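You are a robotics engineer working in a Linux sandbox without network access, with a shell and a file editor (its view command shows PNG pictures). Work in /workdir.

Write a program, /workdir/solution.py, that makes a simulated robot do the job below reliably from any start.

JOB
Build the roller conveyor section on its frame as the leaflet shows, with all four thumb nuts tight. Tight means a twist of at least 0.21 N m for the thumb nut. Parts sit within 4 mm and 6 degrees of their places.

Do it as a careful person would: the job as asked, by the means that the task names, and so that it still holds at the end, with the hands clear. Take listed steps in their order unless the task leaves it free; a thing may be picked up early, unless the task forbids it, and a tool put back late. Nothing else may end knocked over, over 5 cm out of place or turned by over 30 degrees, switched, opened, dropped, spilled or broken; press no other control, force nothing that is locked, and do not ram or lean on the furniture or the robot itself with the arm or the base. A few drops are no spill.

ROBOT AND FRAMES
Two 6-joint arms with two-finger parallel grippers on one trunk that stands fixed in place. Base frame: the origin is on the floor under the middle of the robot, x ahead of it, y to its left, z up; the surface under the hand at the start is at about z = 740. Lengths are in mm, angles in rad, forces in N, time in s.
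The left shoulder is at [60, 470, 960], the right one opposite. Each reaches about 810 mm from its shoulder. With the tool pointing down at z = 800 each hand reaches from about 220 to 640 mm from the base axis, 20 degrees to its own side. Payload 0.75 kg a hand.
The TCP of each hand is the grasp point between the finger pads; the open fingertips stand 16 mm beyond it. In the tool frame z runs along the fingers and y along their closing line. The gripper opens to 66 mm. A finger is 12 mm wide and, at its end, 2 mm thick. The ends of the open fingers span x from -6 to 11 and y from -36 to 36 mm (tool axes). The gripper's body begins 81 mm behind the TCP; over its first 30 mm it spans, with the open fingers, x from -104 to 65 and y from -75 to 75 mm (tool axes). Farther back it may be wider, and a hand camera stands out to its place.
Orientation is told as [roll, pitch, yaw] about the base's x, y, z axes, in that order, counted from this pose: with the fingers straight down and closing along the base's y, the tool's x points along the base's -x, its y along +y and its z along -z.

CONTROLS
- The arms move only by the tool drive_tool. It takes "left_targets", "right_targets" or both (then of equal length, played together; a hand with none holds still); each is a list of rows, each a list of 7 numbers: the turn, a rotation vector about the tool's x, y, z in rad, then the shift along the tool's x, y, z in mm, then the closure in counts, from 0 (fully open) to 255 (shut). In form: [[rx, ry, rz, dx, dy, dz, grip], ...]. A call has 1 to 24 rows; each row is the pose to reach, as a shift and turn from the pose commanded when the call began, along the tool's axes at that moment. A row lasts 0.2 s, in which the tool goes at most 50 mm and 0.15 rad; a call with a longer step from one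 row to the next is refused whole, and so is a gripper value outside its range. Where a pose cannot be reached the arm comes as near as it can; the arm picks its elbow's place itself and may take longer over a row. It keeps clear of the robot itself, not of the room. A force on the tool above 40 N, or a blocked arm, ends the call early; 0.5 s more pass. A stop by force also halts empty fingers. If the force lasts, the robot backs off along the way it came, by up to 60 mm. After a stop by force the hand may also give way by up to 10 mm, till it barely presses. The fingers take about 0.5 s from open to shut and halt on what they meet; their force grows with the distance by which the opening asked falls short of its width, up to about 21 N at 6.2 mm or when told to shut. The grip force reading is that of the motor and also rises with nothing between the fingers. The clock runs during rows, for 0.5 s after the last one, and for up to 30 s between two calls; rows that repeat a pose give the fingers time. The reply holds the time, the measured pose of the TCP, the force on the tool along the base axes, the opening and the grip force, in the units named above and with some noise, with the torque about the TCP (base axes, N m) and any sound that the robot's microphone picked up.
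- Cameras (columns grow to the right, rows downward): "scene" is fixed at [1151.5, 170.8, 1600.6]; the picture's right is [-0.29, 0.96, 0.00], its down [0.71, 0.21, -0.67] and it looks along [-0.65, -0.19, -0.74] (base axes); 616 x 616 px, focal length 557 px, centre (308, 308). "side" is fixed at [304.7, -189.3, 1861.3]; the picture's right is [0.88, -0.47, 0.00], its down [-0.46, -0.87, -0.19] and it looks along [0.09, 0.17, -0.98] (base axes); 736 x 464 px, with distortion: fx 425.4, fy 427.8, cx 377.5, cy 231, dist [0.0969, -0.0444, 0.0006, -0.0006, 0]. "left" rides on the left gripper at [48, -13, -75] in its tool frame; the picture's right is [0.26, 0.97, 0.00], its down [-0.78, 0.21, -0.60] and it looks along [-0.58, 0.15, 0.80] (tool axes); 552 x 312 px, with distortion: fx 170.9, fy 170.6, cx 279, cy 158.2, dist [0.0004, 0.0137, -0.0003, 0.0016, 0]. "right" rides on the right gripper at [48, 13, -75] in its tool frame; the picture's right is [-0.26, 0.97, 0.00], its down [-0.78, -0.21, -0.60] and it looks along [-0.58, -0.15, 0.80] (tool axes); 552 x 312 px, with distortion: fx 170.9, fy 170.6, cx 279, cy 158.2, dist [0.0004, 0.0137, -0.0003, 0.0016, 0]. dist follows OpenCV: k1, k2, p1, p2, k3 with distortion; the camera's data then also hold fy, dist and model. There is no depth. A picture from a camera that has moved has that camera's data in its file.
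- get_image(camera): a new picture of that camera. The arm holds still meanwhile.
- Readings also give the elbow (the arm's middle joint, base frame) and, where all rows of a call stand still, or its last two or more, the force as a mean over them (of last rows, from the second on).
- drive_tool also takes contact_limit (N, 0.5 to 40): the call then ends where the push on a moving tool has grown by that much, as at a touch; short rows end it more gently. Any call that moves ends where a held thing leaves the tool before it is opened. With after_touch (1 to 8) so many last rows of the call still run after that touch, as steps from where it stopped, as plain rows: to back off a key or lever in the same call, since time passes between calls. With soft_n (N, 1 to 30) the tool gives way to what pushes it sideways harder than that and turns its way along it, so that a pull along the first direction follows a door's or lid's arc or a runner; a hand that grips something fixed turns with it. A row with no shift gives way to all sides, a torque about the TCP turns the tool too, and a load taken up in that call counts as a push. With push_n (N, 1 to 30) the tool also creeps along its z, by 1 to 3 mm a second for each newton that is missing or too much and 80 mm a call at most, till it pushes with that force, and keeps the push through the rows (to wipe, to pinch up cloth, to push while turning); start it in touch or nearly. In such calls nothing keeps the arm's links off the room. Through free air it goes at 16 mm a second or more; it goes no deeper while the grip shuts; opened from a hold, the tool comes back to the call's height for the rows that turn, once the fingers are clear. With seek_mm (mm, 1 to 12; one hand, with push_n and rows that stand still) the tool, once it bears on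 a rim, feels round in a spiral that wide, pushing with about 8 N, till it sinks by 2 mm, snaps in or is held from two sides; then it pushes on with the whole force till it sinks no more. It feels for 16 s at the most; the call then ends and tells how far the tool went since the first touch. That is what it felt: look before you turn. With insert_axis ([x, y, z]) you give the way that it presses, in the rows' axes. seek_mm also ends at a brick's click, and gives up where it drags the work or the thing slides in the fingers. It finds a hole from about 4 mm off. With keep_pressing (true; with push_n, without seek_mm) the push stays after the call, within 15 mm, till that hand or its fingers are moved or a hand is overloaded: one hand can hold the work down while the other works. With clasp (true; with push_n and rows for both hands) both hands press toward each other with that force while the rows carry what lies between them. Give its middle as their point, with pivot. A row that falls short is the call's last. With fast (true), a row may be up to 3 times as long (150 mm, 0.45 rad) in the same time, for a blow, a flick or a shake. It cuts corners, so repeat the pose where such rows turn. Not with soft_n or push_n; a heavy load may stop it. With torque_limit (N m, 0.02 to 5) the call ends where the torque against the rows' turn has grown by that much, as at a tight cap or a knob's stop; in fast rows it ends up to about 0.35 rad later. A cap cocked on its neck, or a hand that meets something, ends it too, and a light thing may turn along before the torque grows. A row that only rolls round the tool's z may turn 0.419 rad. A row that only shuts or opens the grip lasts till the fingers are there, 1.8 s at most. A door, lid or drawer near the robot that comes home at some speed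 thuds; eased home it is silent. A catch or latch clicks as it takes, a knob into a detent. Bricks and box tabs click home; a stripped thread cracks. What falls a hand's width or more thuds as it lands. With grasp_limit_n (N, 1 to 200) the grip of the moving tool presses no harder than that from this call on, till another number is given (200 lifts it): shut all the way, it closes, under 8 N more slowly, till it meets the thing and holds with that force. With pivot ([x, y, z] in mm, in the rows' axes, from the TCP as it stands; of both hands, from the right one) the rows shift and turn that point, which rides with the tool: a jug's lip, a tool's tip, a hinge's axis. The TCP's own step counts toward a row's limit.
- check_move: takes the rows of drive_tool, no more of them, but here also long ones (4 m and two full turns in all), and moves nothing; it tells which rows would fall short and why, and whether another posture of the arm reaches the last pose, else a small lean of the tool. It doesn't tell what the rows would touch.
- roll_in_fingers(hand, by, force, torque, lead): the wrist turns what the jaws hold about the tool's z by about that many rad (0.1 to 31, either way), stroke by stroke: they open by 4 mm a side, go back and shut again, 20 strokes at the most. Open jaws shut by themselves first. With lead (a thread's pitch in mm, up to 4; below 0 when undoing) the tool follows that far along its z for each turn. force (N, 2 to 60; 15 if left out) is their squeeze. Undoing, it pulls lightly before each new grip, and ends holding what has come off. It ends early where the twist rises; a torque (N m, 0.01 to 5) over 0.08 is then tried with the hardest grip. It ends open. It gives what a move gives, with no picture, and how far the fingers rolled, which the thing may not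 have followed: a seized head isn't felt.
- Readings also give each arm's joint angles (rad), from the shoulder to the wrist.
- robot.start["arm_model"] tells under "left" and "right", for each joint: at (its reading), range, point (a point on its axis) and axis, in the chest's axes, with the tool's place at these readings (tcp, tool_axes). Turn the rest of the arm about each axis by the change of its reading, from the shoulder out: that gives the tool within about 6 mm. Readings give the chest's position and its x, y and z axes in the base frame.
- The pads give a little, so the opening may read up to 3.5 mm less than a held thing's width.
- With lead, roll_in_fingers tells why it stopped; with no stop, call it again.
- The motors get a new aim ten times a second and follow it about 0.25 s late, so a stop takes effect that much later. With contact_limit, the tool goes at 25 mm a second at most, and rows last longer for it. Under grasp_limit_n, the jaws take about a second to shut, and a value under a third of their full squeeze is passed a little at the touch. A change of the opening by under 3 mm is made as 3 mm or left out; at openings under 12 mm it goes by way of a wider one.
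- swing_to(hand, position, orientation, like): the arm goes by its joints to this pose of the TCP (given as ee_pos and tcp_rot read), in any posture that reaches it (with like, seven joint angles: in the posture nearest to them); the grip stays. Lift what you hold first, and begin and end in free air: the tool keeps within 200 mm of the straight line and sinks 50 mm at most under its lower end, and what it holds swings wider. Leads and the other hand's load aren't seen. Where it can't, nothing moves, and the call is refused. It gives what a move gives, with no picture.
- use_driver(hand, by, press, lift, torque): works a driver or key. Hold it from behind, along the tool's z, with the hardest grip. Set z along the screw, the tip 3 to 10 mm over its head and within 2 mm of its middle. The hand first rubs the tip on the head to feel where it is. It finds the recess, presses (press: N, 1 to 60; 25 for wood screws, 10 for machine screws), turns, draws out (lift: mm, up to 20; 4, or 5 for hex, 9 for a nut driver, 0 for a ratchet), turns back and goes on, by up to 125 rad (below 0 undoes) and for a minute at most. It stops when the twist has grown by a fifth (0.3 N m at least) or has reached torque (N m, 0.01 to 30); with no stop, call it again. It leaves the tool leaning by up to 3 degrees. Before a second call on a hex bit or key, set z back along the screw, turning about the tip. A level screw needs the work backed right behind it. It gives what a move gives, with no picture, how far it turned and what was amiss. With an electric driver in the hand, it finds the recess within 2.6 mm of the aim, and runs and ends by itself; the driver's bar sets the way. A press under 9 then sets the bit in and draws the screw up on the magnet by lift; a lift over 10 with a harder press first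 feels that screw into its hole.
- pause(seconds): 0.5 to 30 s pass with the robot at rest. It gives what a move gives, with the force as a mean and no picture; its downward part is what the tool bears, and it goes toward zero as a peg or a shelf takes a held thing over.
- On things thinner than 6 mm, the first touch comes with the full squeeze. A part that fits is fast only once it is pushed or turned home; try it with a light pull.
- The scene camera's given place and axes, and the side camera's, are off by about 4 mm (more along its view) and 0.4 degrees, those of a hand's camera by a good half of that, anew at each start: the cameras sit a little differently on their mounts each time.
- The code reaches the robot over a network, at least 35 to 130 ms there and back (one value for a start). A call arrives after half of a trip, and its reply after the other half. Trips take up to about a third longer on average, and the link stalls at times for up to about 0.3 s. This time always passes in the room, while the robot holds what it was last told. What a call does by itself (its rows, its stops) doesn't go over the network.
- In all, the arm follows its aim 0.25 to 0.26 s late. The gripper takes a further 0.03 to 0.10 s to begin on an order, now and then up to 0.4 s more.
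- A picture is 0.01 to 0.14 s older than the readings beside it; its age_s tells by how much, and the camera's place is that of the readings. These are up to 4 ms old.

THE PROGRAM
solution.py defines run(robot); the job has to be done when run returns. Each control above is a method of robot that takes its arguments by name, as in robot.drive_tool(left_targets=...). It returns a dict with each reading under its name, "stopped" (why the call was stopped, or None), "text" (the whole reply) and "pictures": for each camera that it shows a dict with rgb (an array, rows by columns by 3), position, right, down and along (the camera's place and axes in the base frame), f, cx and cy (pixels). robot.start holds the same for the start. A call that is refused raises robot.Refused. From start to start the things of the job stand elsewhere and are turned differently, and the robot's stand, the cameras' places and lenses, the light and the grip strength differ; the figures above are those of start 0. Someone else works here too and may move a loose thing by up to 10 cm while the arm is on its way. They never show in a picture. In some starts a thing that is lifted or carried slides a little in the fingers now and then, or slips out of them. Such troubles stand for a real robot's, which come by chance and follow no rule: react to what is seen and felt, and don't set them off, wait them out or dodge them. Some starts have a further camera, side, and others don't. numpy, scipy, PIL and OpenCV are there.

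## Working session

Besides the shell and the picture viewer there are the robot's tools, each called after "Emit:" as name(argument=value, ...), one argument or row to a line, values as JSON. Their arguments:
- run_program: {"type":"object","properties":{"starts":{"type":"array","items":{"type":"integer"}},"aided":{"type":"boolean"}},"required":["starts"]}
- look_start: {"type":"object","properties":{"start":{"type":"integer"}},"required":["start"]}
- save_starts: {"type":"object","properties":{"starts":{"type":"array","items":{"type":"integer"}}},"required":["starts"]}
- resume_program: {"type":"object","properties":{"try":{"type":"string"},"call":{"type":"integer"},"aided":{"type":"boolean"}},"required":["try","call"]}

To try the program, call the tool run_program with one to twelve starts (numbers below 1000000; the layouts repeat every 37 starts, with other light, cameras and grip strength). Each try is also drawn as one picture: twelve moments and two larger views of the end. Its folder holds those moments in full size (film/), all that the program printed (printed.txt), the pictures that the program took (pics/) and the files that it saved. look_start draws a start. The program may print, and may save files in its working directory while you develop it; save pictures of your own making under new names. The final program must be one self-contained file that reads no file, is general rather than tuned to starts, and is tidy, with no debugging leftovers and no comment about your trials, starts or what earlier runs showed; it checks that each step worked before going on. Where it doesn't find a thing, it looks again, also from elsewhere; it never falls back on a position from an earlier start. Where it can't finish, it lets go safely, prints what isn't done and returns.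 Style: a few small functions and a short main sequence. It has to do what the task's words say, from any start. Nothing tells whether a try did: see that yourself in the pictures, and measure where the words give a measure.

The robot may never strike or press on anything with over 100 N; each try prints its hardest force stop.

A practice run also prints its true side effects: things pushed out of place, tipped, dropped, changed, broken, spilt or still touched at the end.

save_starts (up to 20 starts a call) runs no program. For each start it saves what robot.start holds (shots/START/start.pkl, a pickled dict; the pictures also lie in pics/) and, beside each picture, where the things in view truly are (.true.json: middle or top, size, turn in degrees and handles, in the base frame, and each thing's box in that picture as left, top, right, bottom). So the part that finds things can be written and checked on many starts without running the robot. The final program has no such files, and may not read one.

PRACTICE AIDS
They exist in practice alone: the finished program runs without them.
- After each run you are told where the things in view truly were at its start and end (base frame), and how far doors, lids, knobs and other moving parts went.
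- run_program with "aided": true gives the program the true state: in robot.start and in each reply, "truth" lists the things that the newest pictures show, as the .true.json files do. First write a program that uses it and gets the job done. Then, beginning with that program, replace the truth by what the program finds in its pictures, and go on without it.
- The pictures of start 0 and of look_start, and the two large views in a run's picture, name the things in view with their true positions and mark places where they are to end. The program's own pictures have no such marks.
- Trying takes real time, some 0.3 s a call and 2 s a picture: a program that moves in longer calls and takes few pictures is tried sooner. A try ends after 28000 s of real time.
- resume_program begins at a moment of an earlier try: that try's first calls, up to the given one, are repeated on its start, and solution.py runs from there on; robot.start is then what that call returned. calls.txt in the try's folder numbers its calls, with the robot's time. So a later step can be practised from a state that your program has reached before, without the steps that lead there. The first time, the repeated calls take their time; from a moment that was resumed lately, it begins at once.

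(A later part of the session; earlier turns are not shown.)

```bash
cd /workdir && sed -n 1000,1480p rel_c.py
```

```text
    @property
    def things(self):
        return [self.frame, self.leaflet] + self.parts + self.fixtures

    def loose(self, kind=Part):
        return [part for part in self.parts if isinstance(part, kind) and part.seat is None]

    def seated(self):
        return [part for part in self.parts if part.seat is not None]

    def make_way(self, arm):
        for other in self.arms:
            if other is not arm and not other.parked and not other.held:
                other.park()

    def picture(self, arm):
        self.carry_along()
        view = View(self.robot.get_image(camera=arm.name)['pictures'][arm.name], arm.eye(arm.pose), arm.gains)
        view.hands = [Hand(other.pose) for other in self.arms if other is not arm and other.held]
        mask_fingers(view, arm.pose, arm.width)
        return view

    def frame_edges(self, view, with_parts):
        """The function that gives the frame's edges left in sight and, if asked, those of the parts on it."""
        def edges_at(seen):
            riders = [(type(part)(view.pose @ seen @ part.seat), part.seat) for part in self.seated()]
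            others = [rider for rider, _ in riders] + self.loose() + view.hands
            edges = [self.frame.edges_in(view, others)(seen)]
            for rider, seat in riders * with_parts:
                own = rider.edges_in(view, others + [Frame(view.pose @ seen)])(seen @ seat)
                edges.append(np.c_[apply(seat, own[:, :3]), own[:, 3:] @ seat[:3, :3].T])
            return np.vstack(edges)
        return edges_at

    def frame_marks(self, view):
        """Points of the frame and of the parts on it that should show in some colour."""
        marks = []
        for thing, seat in [(self.frame, np.eye(4))] + [(part, part.seat) for part in self.seated()]:
            for points, colour in thing.marks(apply(inverse(thing.pose), view.pose[:3, 3])):
                others = [part for part in self.seated() if part is not thing]
                marks.append((apply(seat, points[in_sight(view, apply(thing.pose, points), others)]), colour))
        return marks

    def fit_frame(self, view, search):
        """Fits the frame where it is expected and, if that suits the picture better, up to `search` mm from there."""
        coarse = search > 20
        seen, edges_at = inverse(view.pose) @ self.frame.pose, self.frame_edges(view, coarse)
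        spread, stride = np.repeat([0.01 + min(search, 40) / 1000, 3 + min(search, 40) / 3], 3), 6 if coarse else 2
        reaches = (7, 7, 5, 4, 3, 2.5, 2, 2) if coarse else (4, 3, 2.5, 2, 2)
        fit = view.fit(seen, edges_at, spread, reaches)
        if search and len(edges_at(seen)):
            poses = poses_around(seen, steps(search, stride), steps(search, stride), steps(search / 300, stride / 200))
            likeliest = view.best_match(poses, edges_at(seen), stride / 4, self.frame_marks(view))
            other = view.fit(likeliest, edges_at, spread, reaches)
            if other.count > 1.04 * fit.count + 4:
                return other
        return fit

    def look(self, arm, search=0):
        """Takes a picture. Where the frame shows, it improves the calibration and the frame's place."""
        view = self.picture(arm)
        seen, information, share, count = self.fit_frame(view, search)
        view.shows_frame = share > 0.6 and count > (80 if search > 20 else 50 if search else 30)
        if view.shows_frame:
            if not self.calibration:
                pose = view.pose @ seen
                self.frame.pose = flat(*pose[:2, 3], yaw_of(pose))
                self.calibration = Calibration(self.arms, self.frame)
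            self.calibration.add(arm, seen, information)
            view.pose = arm.eye(arm.pose)
            self.carry_along()
        return view

    def set_frame(self, pose):
        self.frame.pose = pose
        for part in self.seated():
            part.pose = pose @ part.seat

    def carry_along(self):
        """Brings the poses of the parts on the frame and in the hands up to date."""
        self.set_frame(self.frame.pose)
        for arm in self.arms:
            if arm.held:
                arm.held.pose = arm.pose @ arm.grip

    def other(self, arm):
        return self.arms[arm is self.arms[0]]

    @property
    def busier_arm(self):
        return min(self.arms, key=lambda arm: arm.parked)

    def look_from(self, arm, position, target, yaw, search=0):
        """Looks at a point from as near to a position as the arm can get."""
        self.make_way(arm)
        position, inward = np.array(position, float), np.r_[330, 400 * arm.side, position[2]] - position
        for share in np.arange(0, 1, 0.03):
            pose = at(*position + share * inward) @ turn(2, yaw) @ DOWN
            ahead, wanted = pose[:3, :3] @ [-0.26, 0.12 * arm.side, 0.96], target - arm.eye(pose)[:3, 3]
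            pose[:3, :3] = cv2.Rodrigues(np.cross(ahead, wanted / np.linalg.norm(wanted)))[0] @ pose[:3, :3]
            if arm.solve(pose) is not None:
                break
        arm.travel(arm.raised(pose, pose[2, 3]))
        return self.look(arm, search)

    def find_frame(self):
        """Looks for the frame from high up, from one place after another."""
        if self.calibration:
            self.calibration.loosen(60)
        for (y, yaw), arm in itertools.product(((120, 0), (250, -0.7), (0, 0.5)), self.arms):
            x = self.frame.place[0]
            if self.look_from(arm, (x - 170, y * arm.side, 1060), self.frame.place, yaw * arm.side, 150).shows_frame:
                return
        raise Trouble('the frame was not found')

    def sight_frame(self, arm, doubt):
        """Measures the frame's place anew when it may have moved by some mm. Returns the picture."""
        self.calibration.loosen(doubt)
        for x, y, z, yaw in VANTAGES:
            middle = self.frame.place
            view = self.look_from(arm, middle + [x, y * arm.side, z], middle + [0, 0, 30], yaw * arm.side, 4 + doubt)
            if view.shows_frame:
                return view
        raise Trouble('the frame is not where it was')

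    def calibrate(self, arm):
        """Looks at the frame from all round, at first from far off."""
        k, shown = arm.side, 0
        for x, y, z, yaw in ((-170, 100, 300, 0), (-60, 230, 220, -1.4), (-150, 60, 170, 0.7), (-20, 120, 260, -2.2),
                             (-100, 150, 140, -0.7), (-200, 380, 190, -0.6)):
            middle, search = self.frame.place, 48 if shown < 2 else 8
            shown += self.look_from(arm, middle + [x, y * k, z], middle + [0, 20 * k, 30], yaw * k, search).shows_frame
        if shown < 4:
            raise Trouble(f'the {arm.name} camera did not show the frame often enough')

    def survey(self, arm, kinds, shift=(0, 0)):
        """Looks over the arm's half of the table for loose parts and bare places."""
        k, found = arm.side, []
        for x, y, ahead, yaw in ((-170, 60, 30, 0), (-50, 100, 150, 0), (-30, 330, 0, -1.4), (0, 330, 120, 0),
                                 (-130, 350, 40, 0)):
            below = self.home[:3, 3] + [x + shift[0], y * k + shift[1], 0]
            view = self.look_from(arm, below + [0, 0, 320], below + [ahead, 0, 0], yaw * k)
            pixels = view.project(self.CHART)
            self.bare |= view.sees(pixels) & (sample(view.coloured(is_table), pixels[None])[0] > 0.9)
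            found += [part for kind in kinds for part in parts_in(view, kind, self.frame)]
        return found

    def take_stock(self):
        """Finds the loose parts anew, and looks from other places while any is missing."""
        self.parts = self.seated()
        self.bare[:] = False
        for shift in ((0, 0), (70, 60), (-60, -60)):
            found = [part for arm in self.arms for part in self.survey(arm, self.missing(), shift)]
            for part in sorted(found, key=lambda part: -part.quality):
                room = all(other.distance(part.spine()).min() > 5 for other in self.parts)
                if room and type(part) in self.missing():
                    self.parts.append(part)
            if not self.missing():
                return
        raise Trouble('not found: ' + ', '.join(kind.name for kind in self.missing()))

    def find_leaflet(self):
        """It stands beyond the frame where no table top has shown, with bare table before and beside it."""
        poses = poses_around(self.home @ at(190), steps(100, 10), steps(250, 10), steps(0.4, 0.04))
        chart = self.bare.reshape(-1, 141).astype(np.float32)

        def bare_share(points):
            cells = (points @ poses[:, :3, :3].transpose(0, 2, 1) + poses[:, None, :3, 3] - self.CHART[0]) / 10
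            return sample(chart, cells[..., 1::-1]).mean(1)

        under = grid([8, 25, 45], steps(200, 20), [0])
        around = np.vstack([grid([-10], steps(220, 20), [0]), grid([0, 15, 30, 45], [-222, 222], [0])])
        self.leaflet.pose = poses[(bare_share(around) - 3 * bare_share(under)).argmax()]

    def missing(self):
        return [kind for kind in KINDS if sum(isinstance(part, kind) for part in self.parts) < kind.count]

    @property
    def table_edge(self):
        """Where the table begins in front of the robot."""
        xs, counts = np.unique(self.CHART[self.bare & (abs(self.CHART[:, 1]) < 450), 0], return_counts=True)
        return xs[counts > 20].min() - 5

    def shows_in_seat(self, view, part):
        seat = self.frame.pose @ part.seat
        quality = refit(view, part, self.things, 0, (0.02, 0.02, 0.03, 2, 2, 2))
        miss, part.pose = step_between(seat, part.pose), seat
        return view.shows_frame and quality > 0.35 and np.linalg.norm(miss[3:]) < 4

    def check_seats(self, parts):
        """Looks from one place after another till these parts have shown in their seats. Tells whether all did."""
        self.calibration.loosen(3)
        for arm, (x, y, z, yaw) in itertools.product((self.busier_arm, self.other(self.busier_arm)), VANTAGES):
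            if parts:
                middle = self.frame.place
                view = self.look_from(arm, middle + [x, y * arm.side, z], middle + [0, 0, 30], yaw * arm.side, 7)
                parts = [part for part in parts if not self.shows_in_seat(view, part)]
        for part in parts:
            part.seat = None
        return not parts

    def explore(self):
        """Finds where everything is. The first time it also calibrates the arms and notes where things belong."""
        self.find_frame()
        if self.home is None:
            for arm in self.arms:
                self.calibrate(arm)
            self.home = self.frame.pose.copy()
        self.check_seats(self.seated())
        self.take_stock()
        self.find_leaflet()
        if not self.stands:
            self.cradles = [part.pose for part in self.loose(Roller)]
            self.stands = [Fixture(flat(*part.place[:2], yaw_of(part.pose), TABLE + part.stand[2] / 2), part.stand)
                           for part in self.parts if part.stand]
            self.fixtures += self.stands


# ---------------------------------------------------------------- planning grasps

PAD = at(3.5, 0, 8)       # where the pads bear, in the tool's axes
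LEANS = [0, 7, -7, 14, -14, 20, -20, 25, 30, 35, 40, 45, 50]
PLAYS = [16, 12, 9, 7]    # how much wider than a part the fingers may open


def grip_of(part, lean=0, offset=None):
    """A part's pose in the tool's axes. A positive lean lowers the camera's side of the hand."""
    along, up = offset or part.offsets[0]
    return PAD @ DOWN @ turn(1, np.radians(lean)) @ at(-along, 0, -up - part.pinch)


def clearance(things, floor, arm, tool, opening):
    """How near the hand comes to things, or to a floor, which the fingertips may brush."""
    points = apply(tool, hand_points(opening, arm.side))
    near = [thing for thing in things if thing.distance(tool[None, :3, 3])[0] < 210]
    return min([points[:, 2].min() - floor + 5] + [thing.distance(points).min() for thing in near])


def strain(arm, tools, lift):
    """How awkward poses are for an arm that also has to rise above them; infinite if not safely in reach."""
    low = tools.copy()
    low[:, :2, 3] += (tools - arm.shoulder)[:, :2, 3] / 150
    joints, in_reach = arm.solve_all(np.vstack([at(z=-4) @ low, at(z=lift) @ low]))
    low, high = np.split(joints, 2)
    cost = 23 * (1 + tools[:, 2, 2]) + (low[:, 5] / 2.2) ** 4 + (0.75 / np.minimum(low, high)[:, 2]) ** 3 + (0.4 / low[:, 4]) ** 2
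    return np.where(np.all(np.split(in_reach, 2), 0), cost, np.inf)


def best_spin(cell, arm, part, pose, grip):
    """The cost of holding a part at a pose, and the spin of the part that leaves the arm least strain and most room."""
    things, tools = [thing for thing in cell.things if thing is not part], pose @ np.array(part.spins) @ inverse(grip)
    best, best_spin = np.inf, None
    for cost, index in sorted(zip(strain(arm, tools, part.entry + 14), itertools.count())):
        if cost < best:
            room = clearance(things, pose[2, 3] - part.size[2] / 2, arm, tools[index], part.size[1] + PLAYS[-1])
            cost += max(0, 8 - room) ** 2 / 5
            if room > 0 and cost < best:
                best, best_spin = cost, part.spins[index]
    return best, best_spin


def needed_spin(cell, arm, part, pose, grip):
    spin = best_spin(cell, arm, part, pose, grip)[1]
    if spin is None:
        raise Trouble(f'the {arm.name} hand has no room to hold the {part.name} at {pose[:3, 3].round()}')
    return spin


def best_opening(cell, arm, part, tool):
    """The opening that leaves the fingers most room between a part and its neighbours."""
    things = [thing for thing in cell.things if thing is not part]
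    return part.size[1] + max(PLAYS, key=lambda play: min(play / 2, 1 + clearance(things, 0, arm, tool, part.size[1] + play)))


def plan_carry(cell, part, start, goal, upright=False):
    """The best way to carry a part from one pose to another: cost, arm and grip."""
    best, leans = (np.inf, None, None), [0] if upright else [lean for lean in LEANS if lean <= part.steepest]
    for lean, offset, arm in itertools.product(leans, part.offsets, cell.arms):
        cost, grip = (offset[0] / 12) ** 2 + offset[1], grip_of(part, lean, offset)
        for pose in (start, goal):
            if cost < best[0]:
                cost += best_spin(cell, arm, part, pose, grip)[0]
        if cost < best[0]:
            best = cost, arm, grip
    return best


# ---------------------------------------------------------------- picking and placing

HELD_SPREAD = (0.01, 0.1, 0.012, 4, 0.8, 3)
VIEWS_DIFFER = np.diag(np.repeat([0.003, 0.5], 3) ** 2)


def descend(arm, pose):
    """Goes down through what should be free air."""
    arm.move(pose, stride=8, learn=False)
    if arm.pose[2, 3] > pose[2, 3] + 12:
        raise Trouble(f'the {arm.name} hand met something on its way down')


def holds(arm, width):
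    return width - 5 < arm.width < width + 3


def sight(cell, arm, part, tool):
    """Measures a part's place from just above the tool pose that will take it, or else from a little aside."""
    vantage, before = tool @ at(np.clip(part.size[0] / 2 - 25, 0, 85), 0, -60), part.pose
    cell.make_way(arm)
    arm.rise()
    arm.opening = OPEN
    for aside, rise, needed in ((0, 85, 0.4), (25, 110, 0.25)):
        arm.travel(arm.raised(vantage @ at(aside), part.place[2] + part.pinch + rise))
        quality = refit(cell.look(arm), part, cell.things, 4.5, (1e-3, 1e-3, 0.015, 2, 2, 0.5))
        if quality > needed:
            return
        part.pose = before
    raise Trouble(f'the {part.name} is not where it was')


def still_there(cell, arm, part):
    before = part.pose
    quality = refit(cell.picture(arm), part, cell.things, 0, (1e-3, 1e-3, 0.015, 2, 2, 0.5))
    part.pose = before
    return quality > 0.12


def take(cell, arm, part, grip):
    """Closes the fingers on a part."""
    spin = needed_spin(cell, arm, part, part.pose, grip)
    sight(cell, arm, part, part.pose @ spin @ inverse(grip))
    tool = part.pose @ spin @ inverse(grip)
    arm.opening = best_opening(cell, arm, part, tool)
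    arm.move(arm.raised(tool @ at(z=-50), tool[2, 3] + 50))
    arm.move(tool @ at(z=-30), stride=8)
    arm.settle(tool @ at(z=-30), 1.0)
    if not still_there(cell, arm, part):
        raise Trouble(f'the {part.name} has been moved')
    descend(arm, tool)
    arm.settle(tool, 1.0)
    arm.set_fingers(0)
    if not holds(arm, part.size[1]):
        raise Trouble(f'the fingers missed the {part.name}')
    arm.held, arm.grip = part, inverse(arm.pose) @ part.pose @ spin
    arm.grip[:3, :3], arm.grip[1, 3] = grip[:3, :3], 0
    part.origin = part.pose, part.seat, arm.pose


def draw_out(cell, arm, part):
    """Draws a part that lies under the rim of a rail out from there."""
    x, y, _ = apply(inverse(cell.frame.pose), part.rim()).T
    under = x[(abs(y) < RAIL_END + 2) & (abs(x) > RAIL_INSIDE + 5) & (abs(x) < RAIL_OUTSIDE + 2)]
    if len(under):
        way = np.sign(under[0]) * (RAIL_OUTSIDE + 6 - abs(under).min()) * cell.frame.pose[:2, 0]
        arm.move(at(*way, 3) @ arm.pose, stride=5, learn=False)
        part.pose = at(*way) @ part.pose
        part.origin = part.pose, None, arm.pose


def pick(cell, arm, part, grip):
    """Takes a part and lifts it clear."""
    take(cell, arm, part, grip)
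    if part.seat is None:
        draw_out(cell, arm, part)
    part.seat = part.bound_for = None
    arm.move(at(z=part.entry + 12) @ arm.pose, stride=8, learn=False)


def carry(cell, arm, pose):
    """Takes the held part to a pose. Where it could swing into the leaflet, it goes round nearer the robot."""
    limit = cell.leaflet.front(TRAVEL - 45) - max(arm.held.size[0] / 2 + abs(arm.grip[0, 3]), 60) - 20
    arm.rise()
    for end in (arm.pose, arm.raised(pose, TRAVEL)):
        if end[0, 3] > limit:
            arm.move(at(limit - end[0, 3]) @ end)
    arm.travel(pose)


def held_fits(view, arm):
    """Two fits of a held part: as it was taken, and as it may have slid or tipped between the pads."""
    part = arm.held
    seen, edges_at, pads = inverse(view.pose) @ part.pose, part.edges_in(view, view.hands), inverse(arm.grip) @ PAD
    fit = view.fit(seen, edges_at, HELD_SPREAD, (3, 2.5, 2, 1.5, 1.5))
    if not len(edges_at(seen)):
        return fit, fit
    slips = [pads @ at(x, 0, z) @ turn(1, tip) @ inverse(pads)
             for x, z, tip in grid(steps(15, 1.5), steps(12, 1.5), steps(0.3, 0.03))]
    slid = view.best_match(seen @ np.array(slips), edges_at(seen), 0.8, part.marks(inverse(seen)[:3, 3]))
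    return fit, view.fit(slid, edges_at, HELD_SPREAD, (2.5, 2, 1.5, 1.5))


def refine_held(part, first_view, fit, own_view):
    """Refines a fit of a held part in the hand's own view. Returns its pose and how many edge points match in all."""
    pose, spread = first_view.pose @ fit.pose, np.linalg.inv(2 * np.linalg.inv(fit.information) + VIEWS_DIFFER)
    if isinstance(part, Nut) and np.linalg.norm(step_between(part.pose, pose)[:3]) < 0.12:
        pose[:3, :3], spread = part.pose[:3, :3], (1e-3, 1e-3, 1e-3, 3, 1, 1.5)
    own = own_view.fit(inverse(own_view.pose) @ pose, part.edges_in(own_view, []), spread, (3, 2.5, 2, 1.5))
    return own_view.pose @ own.pose, fit.count + own.count


def see_held(cell, arm):
    """Measures how the part sits in the hand. All but a nut also need the other hand's view from the side."""
    part, other, views = arm.held, cell.other(arm), []
    cell.carry_along()
    if not isinstance(part, Nut):
        cell.calibration.loosen(1)
        vantage = part.place + [-40, 190 * other.side, 120]
        views.append(cell.look_from(other, vantage, part.place - [0, 0, 15], -0.8 * other.side, 6))
    views.append(cell.look(arm))
    if not holds(arm, part.size[1]):
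        raise Trouble(f'the {part.name} has slipped from the fingers')
    (pose, count), (slid, slid_count) = [refine_held(part, views[0], fit, views[-1]) for fit in held_fits(views[0], arm)]
    arm.grip = inverse(arm.pose) @ (slid if slid_count > 1.15 * count + 3 else pose)


def let_go(arm, opening):
    """Takes the pressure off, opens the fingers and draws them straight back."""
    arm.held = None
    arm.relax()
    arm.set_fingers(opening)
    back = arm.pose @ at(z=-40)
    arm.move(arm.raised(back, back[2, 3]), stride=10, learn=False)


def leave_on_table(cell, arm):
    part, pose = arm.held, arm.pose @ arm.grip
    if not holds(arm, part.size[1]):
        raise Trouble(f'the {part.name} has slipped from the fingers')
    part.pose = flat(*pose[:2, 3], yaw_of(pose), TABLE + part.rest)
    let_go(arm, best_opening(cell, arm, part, arm.pose))


def put_down(cell, arm, goal):
    """Lays the held part on the table or on its stand."""
    part = arm.held
    spin = needed_spin(cell, arm, part, goal, arm.grip)
    carry(cell, arm, at(z=35) @ goal @ spin @ inverse(arm.grip))
    if part.stand:
        see_held(cell, arm)
    tool = goal @ spin @ inverse(arm.grip)
    arm.settle(at(z=25) @ tool, 1.2)
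    arm.move(at(z=-4) @ tool, stride=6, learn=False)
    leave_on_table(cell, arm)


def drag(cell, part, shift):
    """Drags a part over the table. As it is not lifted, it may be held far from its middle."""
    grips = [grip_of(part, lean, (along, 0)) for along in steps(120, 20) for lean in LEANS if lean <= part.steepest]
    cost, arm, grip = min(((best_spin(cell, arm, part, part.pose, grip)[0] + abs(grip[0, 3]) / 40, arm, grip)
                           for arm in cell.arms for grip in grips), key=lambda way: way[0])
    if cost == np.inf:
        raise Trouble(f'no hand can get at the {part.name}')
    take(cell, arm, part, grip)
    arm.move(shift @ at(z=2) @ arm.pose, stride=6, learn=False)
    leave_on_table(cell, arm)


def move_part(cell, part, goals, dearest=np.inf):
    """Carries a loose part to the first of some poses that one arm can take it to at a bearable cost. Tells whether it did."""
    for goal in goals:
        cost, arm, grip = plan_carry(cell, part, part.pose, goal)
        if cost < dearest:
            pick(cell, arm, part, grip)
            put_down(cell, arm, goal)
            return True
    return False


# ---------------------------------------------------------------- sliding the frame

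NEAR_RAIL, FAR_RAIL = -88.5, 88.5


def rail_grip(arm, rail):
    """The tool's pose, in the frame's axes, on its own end of a rail."""
    return at(rail, 169 * arm.side - 3, 45) @ turn(2, -arm.side * np.pi / 2) @ turn(1, -0.38) @ DOWN @ inverse(PAD)


def way_is_clear(cell, goal):
    """Whether the frame can slide straight to a pose without touching anything."""
    sweep = [Fixture(cell.frame.pose + share * (goal - cell.frame.pose), (2 * RAIL_OUTSIDE, 2 * RAIL_END, 2 * RAIL_TOP))
```

```bash
cd /workdir && sed -n 1480,2000p rel_c.py
```

```text
    sweep = [Fixture(cell.frame.pose + share * (goal - cell.frame.pose), (2 * RAIL_OUTSIDE, 2 * RAIL_END, 2 * RAIL_TOP))
             for share in np.linspace(0.2, 1, 9)]
    margins = [(stand, 5) for stand in cell.stands] + [(part, 18 if isinstance(part, Roller) else 8) for part in cell.loose()]
    return all(frame.distance(thing.rim()).min() > margin for thing, margin in margins for frame in sweep)


def felt_frame(cell, grips):
    """The frame's pose as the two hands on it tell."""
    (left, right), (on_left, on_right) = [arm.pose[:2, 3] for arm in cell.arms], [grip[:2, 3] for grip in grips]
    yaw = wrapped(np.arctan2(*(left - right)[::-1]) - np.arctan2(*(on_left - on_right)[::-1]))
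    return flat(*(left + right) / 2, yaw) @ at(*-(on_left + on_right) / 2)


def move_both(cell, grips, goal, clasp=0.0):
    """Takes both hands straight from the frame's place to a pose of it, at the height of that pose all the way.

    Each aims `clasp` mm nearer the other, so that neither pulls itself off its end of the rail.
    """
    left, right = cell.arms
    start = at(z=goal[2, 3] - TABLE) @ cell.frame.pose
    way = step_between(start, goal)
    count = min(21, 2 + int(np.linalg.norm(way[3:]) / 6))
    poses = [start @ from_step(way * k / count) for k in (*range(count + 1), count)]
    aims = {arm: arm.aims([arm.reach(pose @ at(y=-clasp * arm.side) @ grip) for pose in poses])
            for arm, grip in zip(cell.arms, grips)}
    reply = cell.robot.drive_tool(**left.rows(aims[left]), **right.rows(aims[right]))
    for arm in cell.arms:
        arm.arrive(reply, aims[arm][-1])
    cell.set_frame(felt_frame(cell, grips))
    if reply['stopped']:
        cell.ease = min(cell.ease + 4 * ('force' in reply['stopped']), 12)
        raise Trouble(f"the arms were stopped: {reply['stopped']}")


def take_frame(cell, rail):
    """Grips a rail at both ends. Returns each tool's pose in the frame's axes."""
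    cell.sight_frame(cell.busier_arm, 2)
    for arm in cell.arms:
        arm.rise()
        arm.opening, tool = OPEN, cell.frame.pose @ rail_grip(arm, rail)
        arm.travel(arm.raised(tool, tool[2, 3] + 70))
        cell.look(arm, 6)
    for arm in cell.arms:
        tool = cell.frame.pose @ rail_grip(arm, rail)
        arm.move(tool @ at(z=-25))
        arm.settle(tool @ at(z=-25), 1.0)
        descend(arm, tool)
        arm.settle(tool, 1.0)
        arm.set_fingers(0)
        if not 27 < arm.width < 45:
            raise Trouble('the fingers missed the rail')
    return [inverse(cell.frame.pose) @ arm.pose for arm in cell.arms]


def slide_frame(cell, goal, within, rail=NEAR_RAIL):
    """Slides the frame over the table with both hands, to within some mm of a pose.

    If the near rail is too close to the robot to be gripped, the frame is first drawn off by the far one.
    """
    if rail == NEAR_RAIL and min((cell.frame.pose @ rail_grip(arm, rail))[0, 3] for arm in cell.arms) < 270:
        slide_frame(cell, flat(410, cell.frame.place[1], 0), 6, FAR_RAIL)
    grips, aim = take_frame(cell, rail), at(z=cell.ease) @ goal
    for _ in range(4):
        move_both(cell, grips, aim, 3)
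        miss = step_between(cell.frame.pose, goal)
        if np.linalg.norm(miss * [0, 0, 200, 1, 1, 0]) < within:
            break
        aim = aim @ from_step(0.6 * miss)
    move_both(cell, grips, cell.frame.pose)
    for arm in cell.arms:
        let_go(arm, OPEN)
    cell.sight_frame(cell.arms[0], 12)


# ---------------------------------------------------------------- fitting parts to the frame

TIGHT = 0.21              # N m
LEAD = 1.25 / (2 * np.pi)      # how far a nut advances for each rad
STARTED = 6.4             # how far above its seat a nut is after its first stroke
ON_STUD = 8.7             # how far above its seat a nut reads when it is pressed on the top of its stud
PULLS = (8.0, 14.0)       # how far the hand is told to rise to try a started nut
STROKE = 2.8              # how far the wrist rolls to either side


def over_seat(cell, arm, seat, height):
    return at(z=height) @ cell.frame.pose @ seat @ inverse(arm.grip)


def off_seat(cell, arm, seat):
    """The held part's offset from a seat."""
    return (arm.pose @ arm.grip - cell.frame.pose @ seat)[:3, 3]


def line_up(cell, arm, seat):
    """Brings the held part to just above where it will meet the frame."""
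    height = arm.held.entry + 8
    arm.move(over_seat(cell, arm, seat, height + 14), stride=8)
    see_held(cell, arm)
    arm.move(over_seat(cell, arm, seat, height), stride=8)
    arm.settle(over_seat(cell, arm, seat, height), 0.7)


def lower_into(cell, arm, seat):
    """Lowers the held part by stages and feels round where it catches. Tells whether it went home."""
    entry = arm.held.entry
    line_up(cell, arm, seat)
    for height in np.linspace(entry - 8, -5, int(entry / 10) + 1):
        arm.move(over_seat(cell, arm, seat, height), stride=3, learn=False)
        if off_seat(cell, arm, seat)[2] > max(height + 6, 2.5):
            arm.seek()
            break
    x, y, z = off_seat(cell, arm, seat)
    return np.hypot(x, y) < 5 and z < 3 and holds(arm, arm.held.size[1])


def turned_as_held(cell, arm, seat):
    return seat @ turn(2, yaw_of(inverse(cell.frame.pose @ seat) @ arm.pose @ arm.grip))


def centre_on_nut(cell, arm, seat, height):
    """Brings the open fingers round the nut; if they have risen off it, from above."""
    seat = turned_as_held(cell, arm, seat)
    if off_seat(cell, arm, seat)[2] > height + 9:
        arm.settle(over_seat(cell, arm, seat, height + 22), 0.9)
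    arm.settle(over_seat(cell, arm, seat, height), 0.9)


def touch_stud(cell, arm, seat, aim):
    """Lifts the held nut and sets it down aside from its stud's axis by (x, y). Returns its offset from the seat.

    The hand always comes in from the same side, so that the joints' friction leads it astray alike each time.
    """
    x, y, z = off_seat(cell, arm, seat)
    run_up, high = aim - 6 * arm.chain(arm.joints)[0][:2, 1], max(z, 16)
    way = [at(x, y, z), at(x, y, high), at(*run_up, high), at(*run_up, high), at(*(run_up + aim) / 2, high)]
    path = [arm.reach(shift @ over_seat(cell, arm, seat, 0)) for shift in way + [at(*aim, z) for z in (16, 13, 10, 7, 4, 2, 2)]]
    arm.play(arm.aims(path[1:], path[0]))
    return off_seat(cell, arm, seat)


def gauge_nut(cell, arm, seat, aim):
    """The camera tells in which direction the held nut is, and a touch on the stud how far. Returns how the touch strayed."""
    touch, nut = touch_stud(cell, arm, seat, aim), arm.pose @ arm.grip
    sight = (nut @ at(z=7.5) - arm.eye(arm.pose))[:3, 3]
    arm.grip = inverse(arm.pose) @ at(*sight / sight[2] * (ON_STUD - touch[2])) @ nut
    return touch[:2] - aim


def check_grip(arm, within):
    if np.linalg.norm(step_between(grip_of(arm.held), arm.grip) * [40, 40, 0, 1, 1, 0.6]) > within:
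        raise Trouble('the thumb nut has slid too far in the fingers')


def pull(arm, height):
    """Tries to raise the hand, and comes back. Returns how far it fell short and the downward force that it felt."""
    low, high = arm.pose, at(z=height) @ arm.pose
    arm.move(high, stride=2, learn=False)
    felt = np.array([high[2, 3] - arm.pose[2, 3], arm.burden])
    arm.move(low, stride=2, learn=False)
    return felt


def catches_thread(arm, friction):
    """Turns the pressed nut by a stroke. Tells whether the thread holds it; till it is lifted off, it counts as started."""
    arm.held.seat = arm.held.bound_for
    if arm.roll(STROKE - arm.wrist):
        raise Trouble('the hand was disturbed as it started a thumb nut')
    return any((pull(arm, height) > [2.2, friction + 5]).any() for height in PULLS)


def set_on_stud(cell, arm, seat):
    """Feels the stud's top with the held nut, tries the likeliest places till it sinks, and starts it. Tells whether it did."""
    arm.roll(-STROKE - arm.wrist)
    seat = turned_as_held(cell, arm, seat)
    line_up(cell, arm, seat)
    check_grip(arm, 8)
    drift = np.mean([gauge_nut(cell, arm, seat, aside * arm.pose[:2, 1]) for aside in (5.5, -5.5)], 0)
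    check_grip(arm, 4)
    friction = pull(arm, PULLS[0])[1]
    spots, top = grid(steps(5, 0.5), steps(5, 0.5)), ON_STUD
    chance = np.exp(-(spots ** 2).sum(1) / 6)
    for _ in range(16):
        spot = spots[chance.argmax()]
        touch = touch_stud(cell, arm, seat, spot - drift)
        if abs(touch[2] - top) > 1.3:
            return touch[2] < top and catches_thread(arm, friction)
        chance *= 1 - 0.9 * np.exp(-((spots - touch[:2]) ** 2).sum(1) / 1.5)
        drift += 0.3 * (touch[:2] - spot)
        top += 0.3 * (touch[2] - top)
    return False


def take_anew(cell, arm, seat):
    """Opens the fingers, rolls the hand back and takes the nut again.

    Where the stud has drawn the hand tells where the frame is.
    """
    nut = arm.held
    arm.grip = grip_of(nut)
    cell.set_frame(at(*0.6 * off_seat(cell, arm, seat)[:2]) @ cell.frame.pose)
    arm.relax()
    arm.set_fingers(nut.size[1] + 12)
    if arm.roll(-STROKE - arm.wrist):
        raise Trouble('the open fingers caught on a thumb nut')
    centre_on_nut(cell, arm, seat, nut.seat[2, 3] - seat[2, 3])
    arm.set_fingers(0)
    if not holds(arm, nut.size[1]):
        raise Trouble('a thumb nut does not sit straight on its stud')


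def turn_nut(arm, seat, angle, **options):
    """Turns the held nut on and keeps count of its height. Tells whether the twist stopped the hand."""
    nut, start = arm.held, arm.wrist
    stopped = arm.roll(angle, **options)
    nut.seat = at(z=max(nut.seat[2, 3] - seat[2, 3] - LEAD * (arm.wrist - start), 0)) @ seat
    if stopped and 'torque' not in stopped or not holds(arm, nut.size[1]):
        raise Trouble('the hand was disturbed as it turned a thumb nut')
    return bool(stopped)


def run_down(cell, arm, seat):
    """Spins the started nut, stroke by stroke, till it is nearly on the bar. Returns the twist that reads when it runs free."""
    idle = [0.0]
    while (free := (arm.held.seat[2, 3] - seat[2, 3]) / LEAD - 1) > 0.2:
        take_anew(cell, arm, seat)
        if turn_nut(arm, seat, min(free, 2 * STROKE), torque_limit=0.15):
            break
        idle.append(arm.twist)
    return np.median(idle)


def turn_home(arm, seat, idle):
    """Turns the held nut on by ever smaller steps, till the twist is well over what is asked or the pads slip.

    Returns the greatest twist; as single readings are noisy, the median of three.
    """
    twists, best, start = [0.0, 0.0], 0.0, arm.pose
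    while best < 1.6 * TIGHT and sum(twist > TIGHT for twist in twists) < 10 and arm.wrist < STROKE - 0.1:
        turn_nut(arm, seat, np.clip(0.6 * (1.6 * TIGHT - max(best, twists[-1])), 0.04, 0.2))
        twists.append(arm.twist - idle)
        best = max(best, np.median(twists[-3:]))
        if arm.width < arm.held.size[1] - 2.6 or np.linalg.norm((arm.pose - start)[:2, 3]) > 4:
            break
    return best


def tighten(cell, arm, seat):
    """Runs the held nut down and turns it tight. If the pads slip too early, it is sighted and taken anew."""
    nut, idle = arm.held, run_down(cell, arm, seat)
    for margin in (1.3, 1.3, 1.2, 1.1, 1.0):
        take_anew(cell, arm, seat)
        if turn_home(arm, seat, idle) > margin * TIGHT:
            nut.seat, nut.needs_turning = seat, False
            return
        let_go(arm, nut.size[1] + 12)
        cell.sight_frame(arm, 4)
        take(cell, arm, nut, grip_of(nut))
    raise Trouble('a thumb nut does not get tight')


def put_in_frame(cell, arm, seat):
    """Puts the held part into its seat; where it catches, lifts it and lines it up anew."""
    part = arm.held
    part.bound_for = at(z=STARTED * part.needs_turning) @ seat
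    for _ in range(4):
        spin = needed_spin(cell, arm, part, cell.frame.pose @ seat, arm.grip)
        carry(cell, arm, arm.raised(over_seat(cell, arm, seat @ spin, 0), TABLE + seat[2, 3] + part.pinch + part.entry + 45))
        if (set_on_stud if part.needs_turning else lower_into)(cell, arm, seat @ spin):
            part.seat = part.bound_for
            return
        arm.move(at(z=part.entry + 15 - off_seat(cell, arm, seat)[2]) @ arm.pose, stride=5, learn=False)
        part.seat = None
        cell.sight_frame(arm, 4)
    raise Trouble(f'the {part.name} does not go into its place')


def leave_in_frame(cell, arm):
    """Lets go of a part and looks whether it lies in its seat."""
    part = arm.held
    let_go(arm, best_opening(cell, arm, part, arm.pose))
    arm.opening = OPEN
    if not cell.check_seats([part]):
        raise Trouble(f'the {part.name} does not lie in its place')


# ---------------------------------------------------------------- the job

EASY, AWKWARD = 4, 12     # costs of a carry


def slot(number):
    return at(0, SLOTS[number - 1], 40)


# What goes where, in the leaflet's order; a roller for a far slot may change hands in a nearer one.
STEPS = ([(SteelRoller, 'slot 5', slot(5), slot(3))] + [(SteelRoller, f'slot {k}', slot(k), None) for k in (3, 2, 1)]
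         + [(BrakeRoller, 'slot 6', slot(6), slot(4)), (BrakeRoller, 'slot 4', slot(4), None)]
         + [(EndStop, 'its channel', at(0, CHANNEL, 51), None)]
         + [(Bar, name, at(x, 0, 56) @ turn(2, np.pi / 2), None)
            for name, x in (('the near rail', -STUD_X), ('the far rail', STUD_X))]
         + [(Nut, f'the stud at {x:+.0f}, {y:+.0f}', at(x, y, 72.5), None)
            for x, y in grid([-STUD_X, STUD_X], [-STUD_Y, STUD_Y])[[0, 2, 1, 3]]])


def occupant(cell, seat):
    return next((part for part in cell.parts if part.seat is not None and np.allclose(part.seat[:2], seat[:2])), None)


def nut_is_ready(cell, nut, arm):
    """Whether a nut lies clear of where the frame will go, and handy for an arm."""
    return arm.side * nut.place[1] > 300 and best_spin(cell, arm, nut, nut.pose, grip_of(nut))[0] < 3


def nut_places(cell, nut, arm):
    """Bare places for a nut: the best ones beside an arm, and the best ones between the arms."""
    inland = cv2.erode(cell.bare.reshape(-1, 141).astype(np.uint8), np.ones((7, 7)), borderValue=0).ravel() > 0
    spots = cell.CHART[inland] + [0, 0, nut.rest]
    room = np.min([thing.distance(spots) for thing in cell.things if thing is not nut], 0)
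    stretches = [np.hypot(*(spots - other.shoulder[:3, 3]).T[:2]) for other in cell.arms]
    beside = abs(stretches[cell.arms.index(arm)] - 380) / 5 + abs(spots[:, 1]) / 20 + 1000 * (arm.side * spots[:, 1] < 330)
    between = np.max(stretches, 0) / 5
    return [[at(*spot) for spot in spots[np.argsort(cost - np.minimum(room, 70))[:3]]] for cost in (beside, between)]


def ready_nuts(cell, due):
    """Lays each nut beside the arm that will fit it. Till they are due, those behind the frame may stay."""
    hands = [cell.arms[int(seat[1, 3] < 0)] for kind, _, seat, _ in STEPS if kind is Nut and not occupant(cell, seat)]
    nuts = sorted(cell.loose(Nut), key=lambda nut: nut.place[1])
    for nut, arm in sorted(zip(nuts, sorted(hands, key=lambda arm: arm.side)), key=lambda pair: -pair[0].place[1] * pair[1].side):
        if (due or nut.place[0] < cell.home[0, 3] + RAIL_OUTSIDE + 20) and not nut_is_ready(cell, nut, arm):
            beside, between = nut_places(cell, nut, arm)
            if not move_part(cell, nut, beside, 8):
                if arm.side * nut.place[1] < 0:
                    move_part(cell, nut, between)
                move_part(cell, nut, beside)


def plan_fit(cell, part, seat, station):
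    """The best way to carry a part to a seat if the frame stood at a station: cost, arm and grip."""
    pose = cell.frame.pose
    cell.set_frame(station)
    plan = plan_carry(cell, part, part.pose, station @ seat, isinstance(part, Nut))
    cell.set_frame(pose)
    return plan


def best_station(cell, part, seat):
    """The cost of fitting a part, and where the frame should stand for it; None if it may stay."""
    best = plan_fit(cell, part, seat, cell.frame.pose)[0], None
    if best[0] > EASY:
        x = max(cell.table_edge + RAIL_INSIDE + 10, 385)
        clear = [y for y in steps(120, 6) if way_is_clear(cell, flat(x, y, 0))]
        for y in {min(clear, key=lambda y: abs(y - wish)) for wish in (0, -45, 45, -90, 90) if clear}:
            cost = plan_fit(cell, part, seat, flat(x, y, 0))[0] + 1.5 + abs(y) / 90
            if cost < best[0]:
                best = cost, flat(x, y, 0)
    return best


def make_room(cell, part):
    """Moves the roller that crowds another to an empty cradle."""
    crowding = [other for other in cell.loose(Roller) if other is not part and other.distance(part.place[None])[0] < 45]
    empty = [pose for pose in cell.cradles if all(other.distance(pose[None, :3, 3])[0] > 15 for other in cell.loose())]
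    empty = [pose for pose in empty if part.distance(pose[None, :3, 3])[0] > 60]
    if crowding and empty:
        move_part(cell, min(crowding, key=lambda other: other.place[0]), sorted(empty, key=lambda pose: pose[0, 3]))


def drag_clear(cell, part, seat, dearest):
    """Drags a bar away from the frame if from there it can be fitted at a bearable cost."""
    pose, rim, best = part.pose, part.rim(), (dearest, None)
    others = [thing for thing in cell.things if thing is not part]
    margins = [min(thing.distance(rim).min() - 1, 15) for thing in others]
    for shift in grid([-50, 0, 50, 100], np.sign((part.place - cell.frame.place)[1]) * np.array([30, 60, 90, 125]), [0]):
        sweep = np.vstack([rim + share * shift for share in np.linspace(0.2, 1, 5)])
        if part.place[0] + shift[0] > cell.table_edge + 110 and all(
                thing.distance(sweep).min() > margin for thing, margin in zip(others, margins)):
            part.pose = at(*shift) @ pose
            best = min(best, (best_station(cell, part, seat)[0] + abs(shift).sum() / 60, at(*shift)), key=lambda way: way[0])
    part.pose = pose
    if best[1] is not None:
        drag(cell, part, best[1])


def choose_part(cell, kind, seat):
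    """The loose part of a kind that is nearest to a seat; of the bars, another one if that is hard to get at."""
    parts = sorted(cell.loose(kind), key=lambda part: part.distance((cell.frame.pose @ seat)[None, :3, 3])[0]
                   + 1000 * (kind is Nut and part.place[1] * seat[1, 3] < 0))
    return min(parts, key=lambda part: max(best_station(cell, part, seat)[0], AWKWARD)) if kind is Bar else parts[0]


def fit_part(cell, kind, seat, halfway):
    """Brings a part of a kind to a seat, sliding the frame nearer first if that helps."""
    part = occupant(cell, seat) or halfway is not None and occupant(cell, halfway) or choose_part(cell, kind, seat)
    cost, station = best_station(cell, part, seat)
    if cost > AWKWARD and part.seat is None:
        if halfway is not None:
            return fit_part(cell, kind, halfway, None)
        if isinstance(part, Roller):
            make_room(cell, part)
        elif isinstance(part, Bar):
            drag_clear(cell, part, seat, cost - 6)
        cost, station = best_station(cell, part, seat)
    if station is not None:
        slide_frame(cell, station, 2)
    cost, arm, grip = plan_fit(cell, part, seat, cell.frame.pose)
    if not arm:
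        raise Trouble(f'no arm can bring the {part.name} to its place')
    if part is occupant(cell, seat):
        take(cell, arm, part, grip)
    else:
        pick(cell, arm, part, grip)
        put_in_frame(cell, arm, seat)
    if part.needs_turning:
        tighten(cell, arm, seat)
    leave_in_frame(cell, arm)


def left_to_do(cell):
    return [step for step in STEPS if not occupant(cell, step[2]) or occupant(cell, step[2]).needs_turning]


def build(cell):
    while left_to_do(cell):
        kind, _, seat, halfway = left_to_do(cell)[0]
        ready_nuts(cell, kind is Nut)
        fit_part(cell, kind, seat, halfway)
    put_frame_back(cell)
    if not cell.check_seats(cell.parts):
        raise Trouble('a part has left its place')


def frame_is_away(cell):
    return cell.home is not None and bool(np.linalg.norm(cell.frame.place - cell.home[:3, 3]) > 20)


def put_frame_back(cell):
    if frame_is_away(cell):
        slide_frame(cell, cell.home, 1)


def give_back(cell, arm):
    """Takes the held part back to where it came from."""
    pose, seat, _ = arm.held.origin
    if seat is None:
        put_down(cell, arm, pose)
    else:
        put_in_frame(cell, arm, seat)
        leave_in_frame(cell, arm)


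def lower_back(cell, arm):
    """For a part that sits too badly to be placed: the hand returns to where it took it and lowers it gently."""
    _, arm.held.seat, tool = arm.held.origin
    carry(cell, arm, arm.raised(tool, tool[2, 3] + 50))
    arm.move(tool, stride=5, learn=False)
    let_go(arm, arm.held.size[1] + PLAYS[1])


def free_hands(cell):
    """Puts back or lets go of whatever the hands hold, and moves them out of the way."""
    for arm in cell.arms:
        part = arm.held
        if part and part.seat is None:
            if not holds(arm, part.size[1]):
                part.seat = part.bound_for
            elif not attempt(cell, lambda _: give_back(cell, arm)) and arm.held:
                lower_back(cell, arm)
        if arm.held or arm.opening == 0:
            let_go(arm, min(arm.width + 12, OPEN))
    for arm in cell.arms:
        arm.park()


def attempt(cell, *actions):
    """Does one thing after another. Tells whether all went well."""
    try:
        for action in actions:
            action(cell)
    except (Trouble, cell.robot.Refused) as trouble:
        print('Setback:', trouble)
        return False
    return True


def run(robot):
    cell = Cell(robot)
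    setbacks = collections.Counter()
    while not attempt(cell, free_hands, Cell.explore, build, free_hands):
        setbacks[len(left_to_do(cell))] += 1
        if max(setbacks.values()) == 5:
            attempt(cell, free_hands, put_frame_back)
            attempt(cell, free_hands)
            undone = [f'{kind.name} to {place}' for kind, place, _, _ in left_to_do(cell)]
            print('Not done:', '; '.join(undone + ['frame to where it stood'] * frame_is_away(cell)))
            return
```

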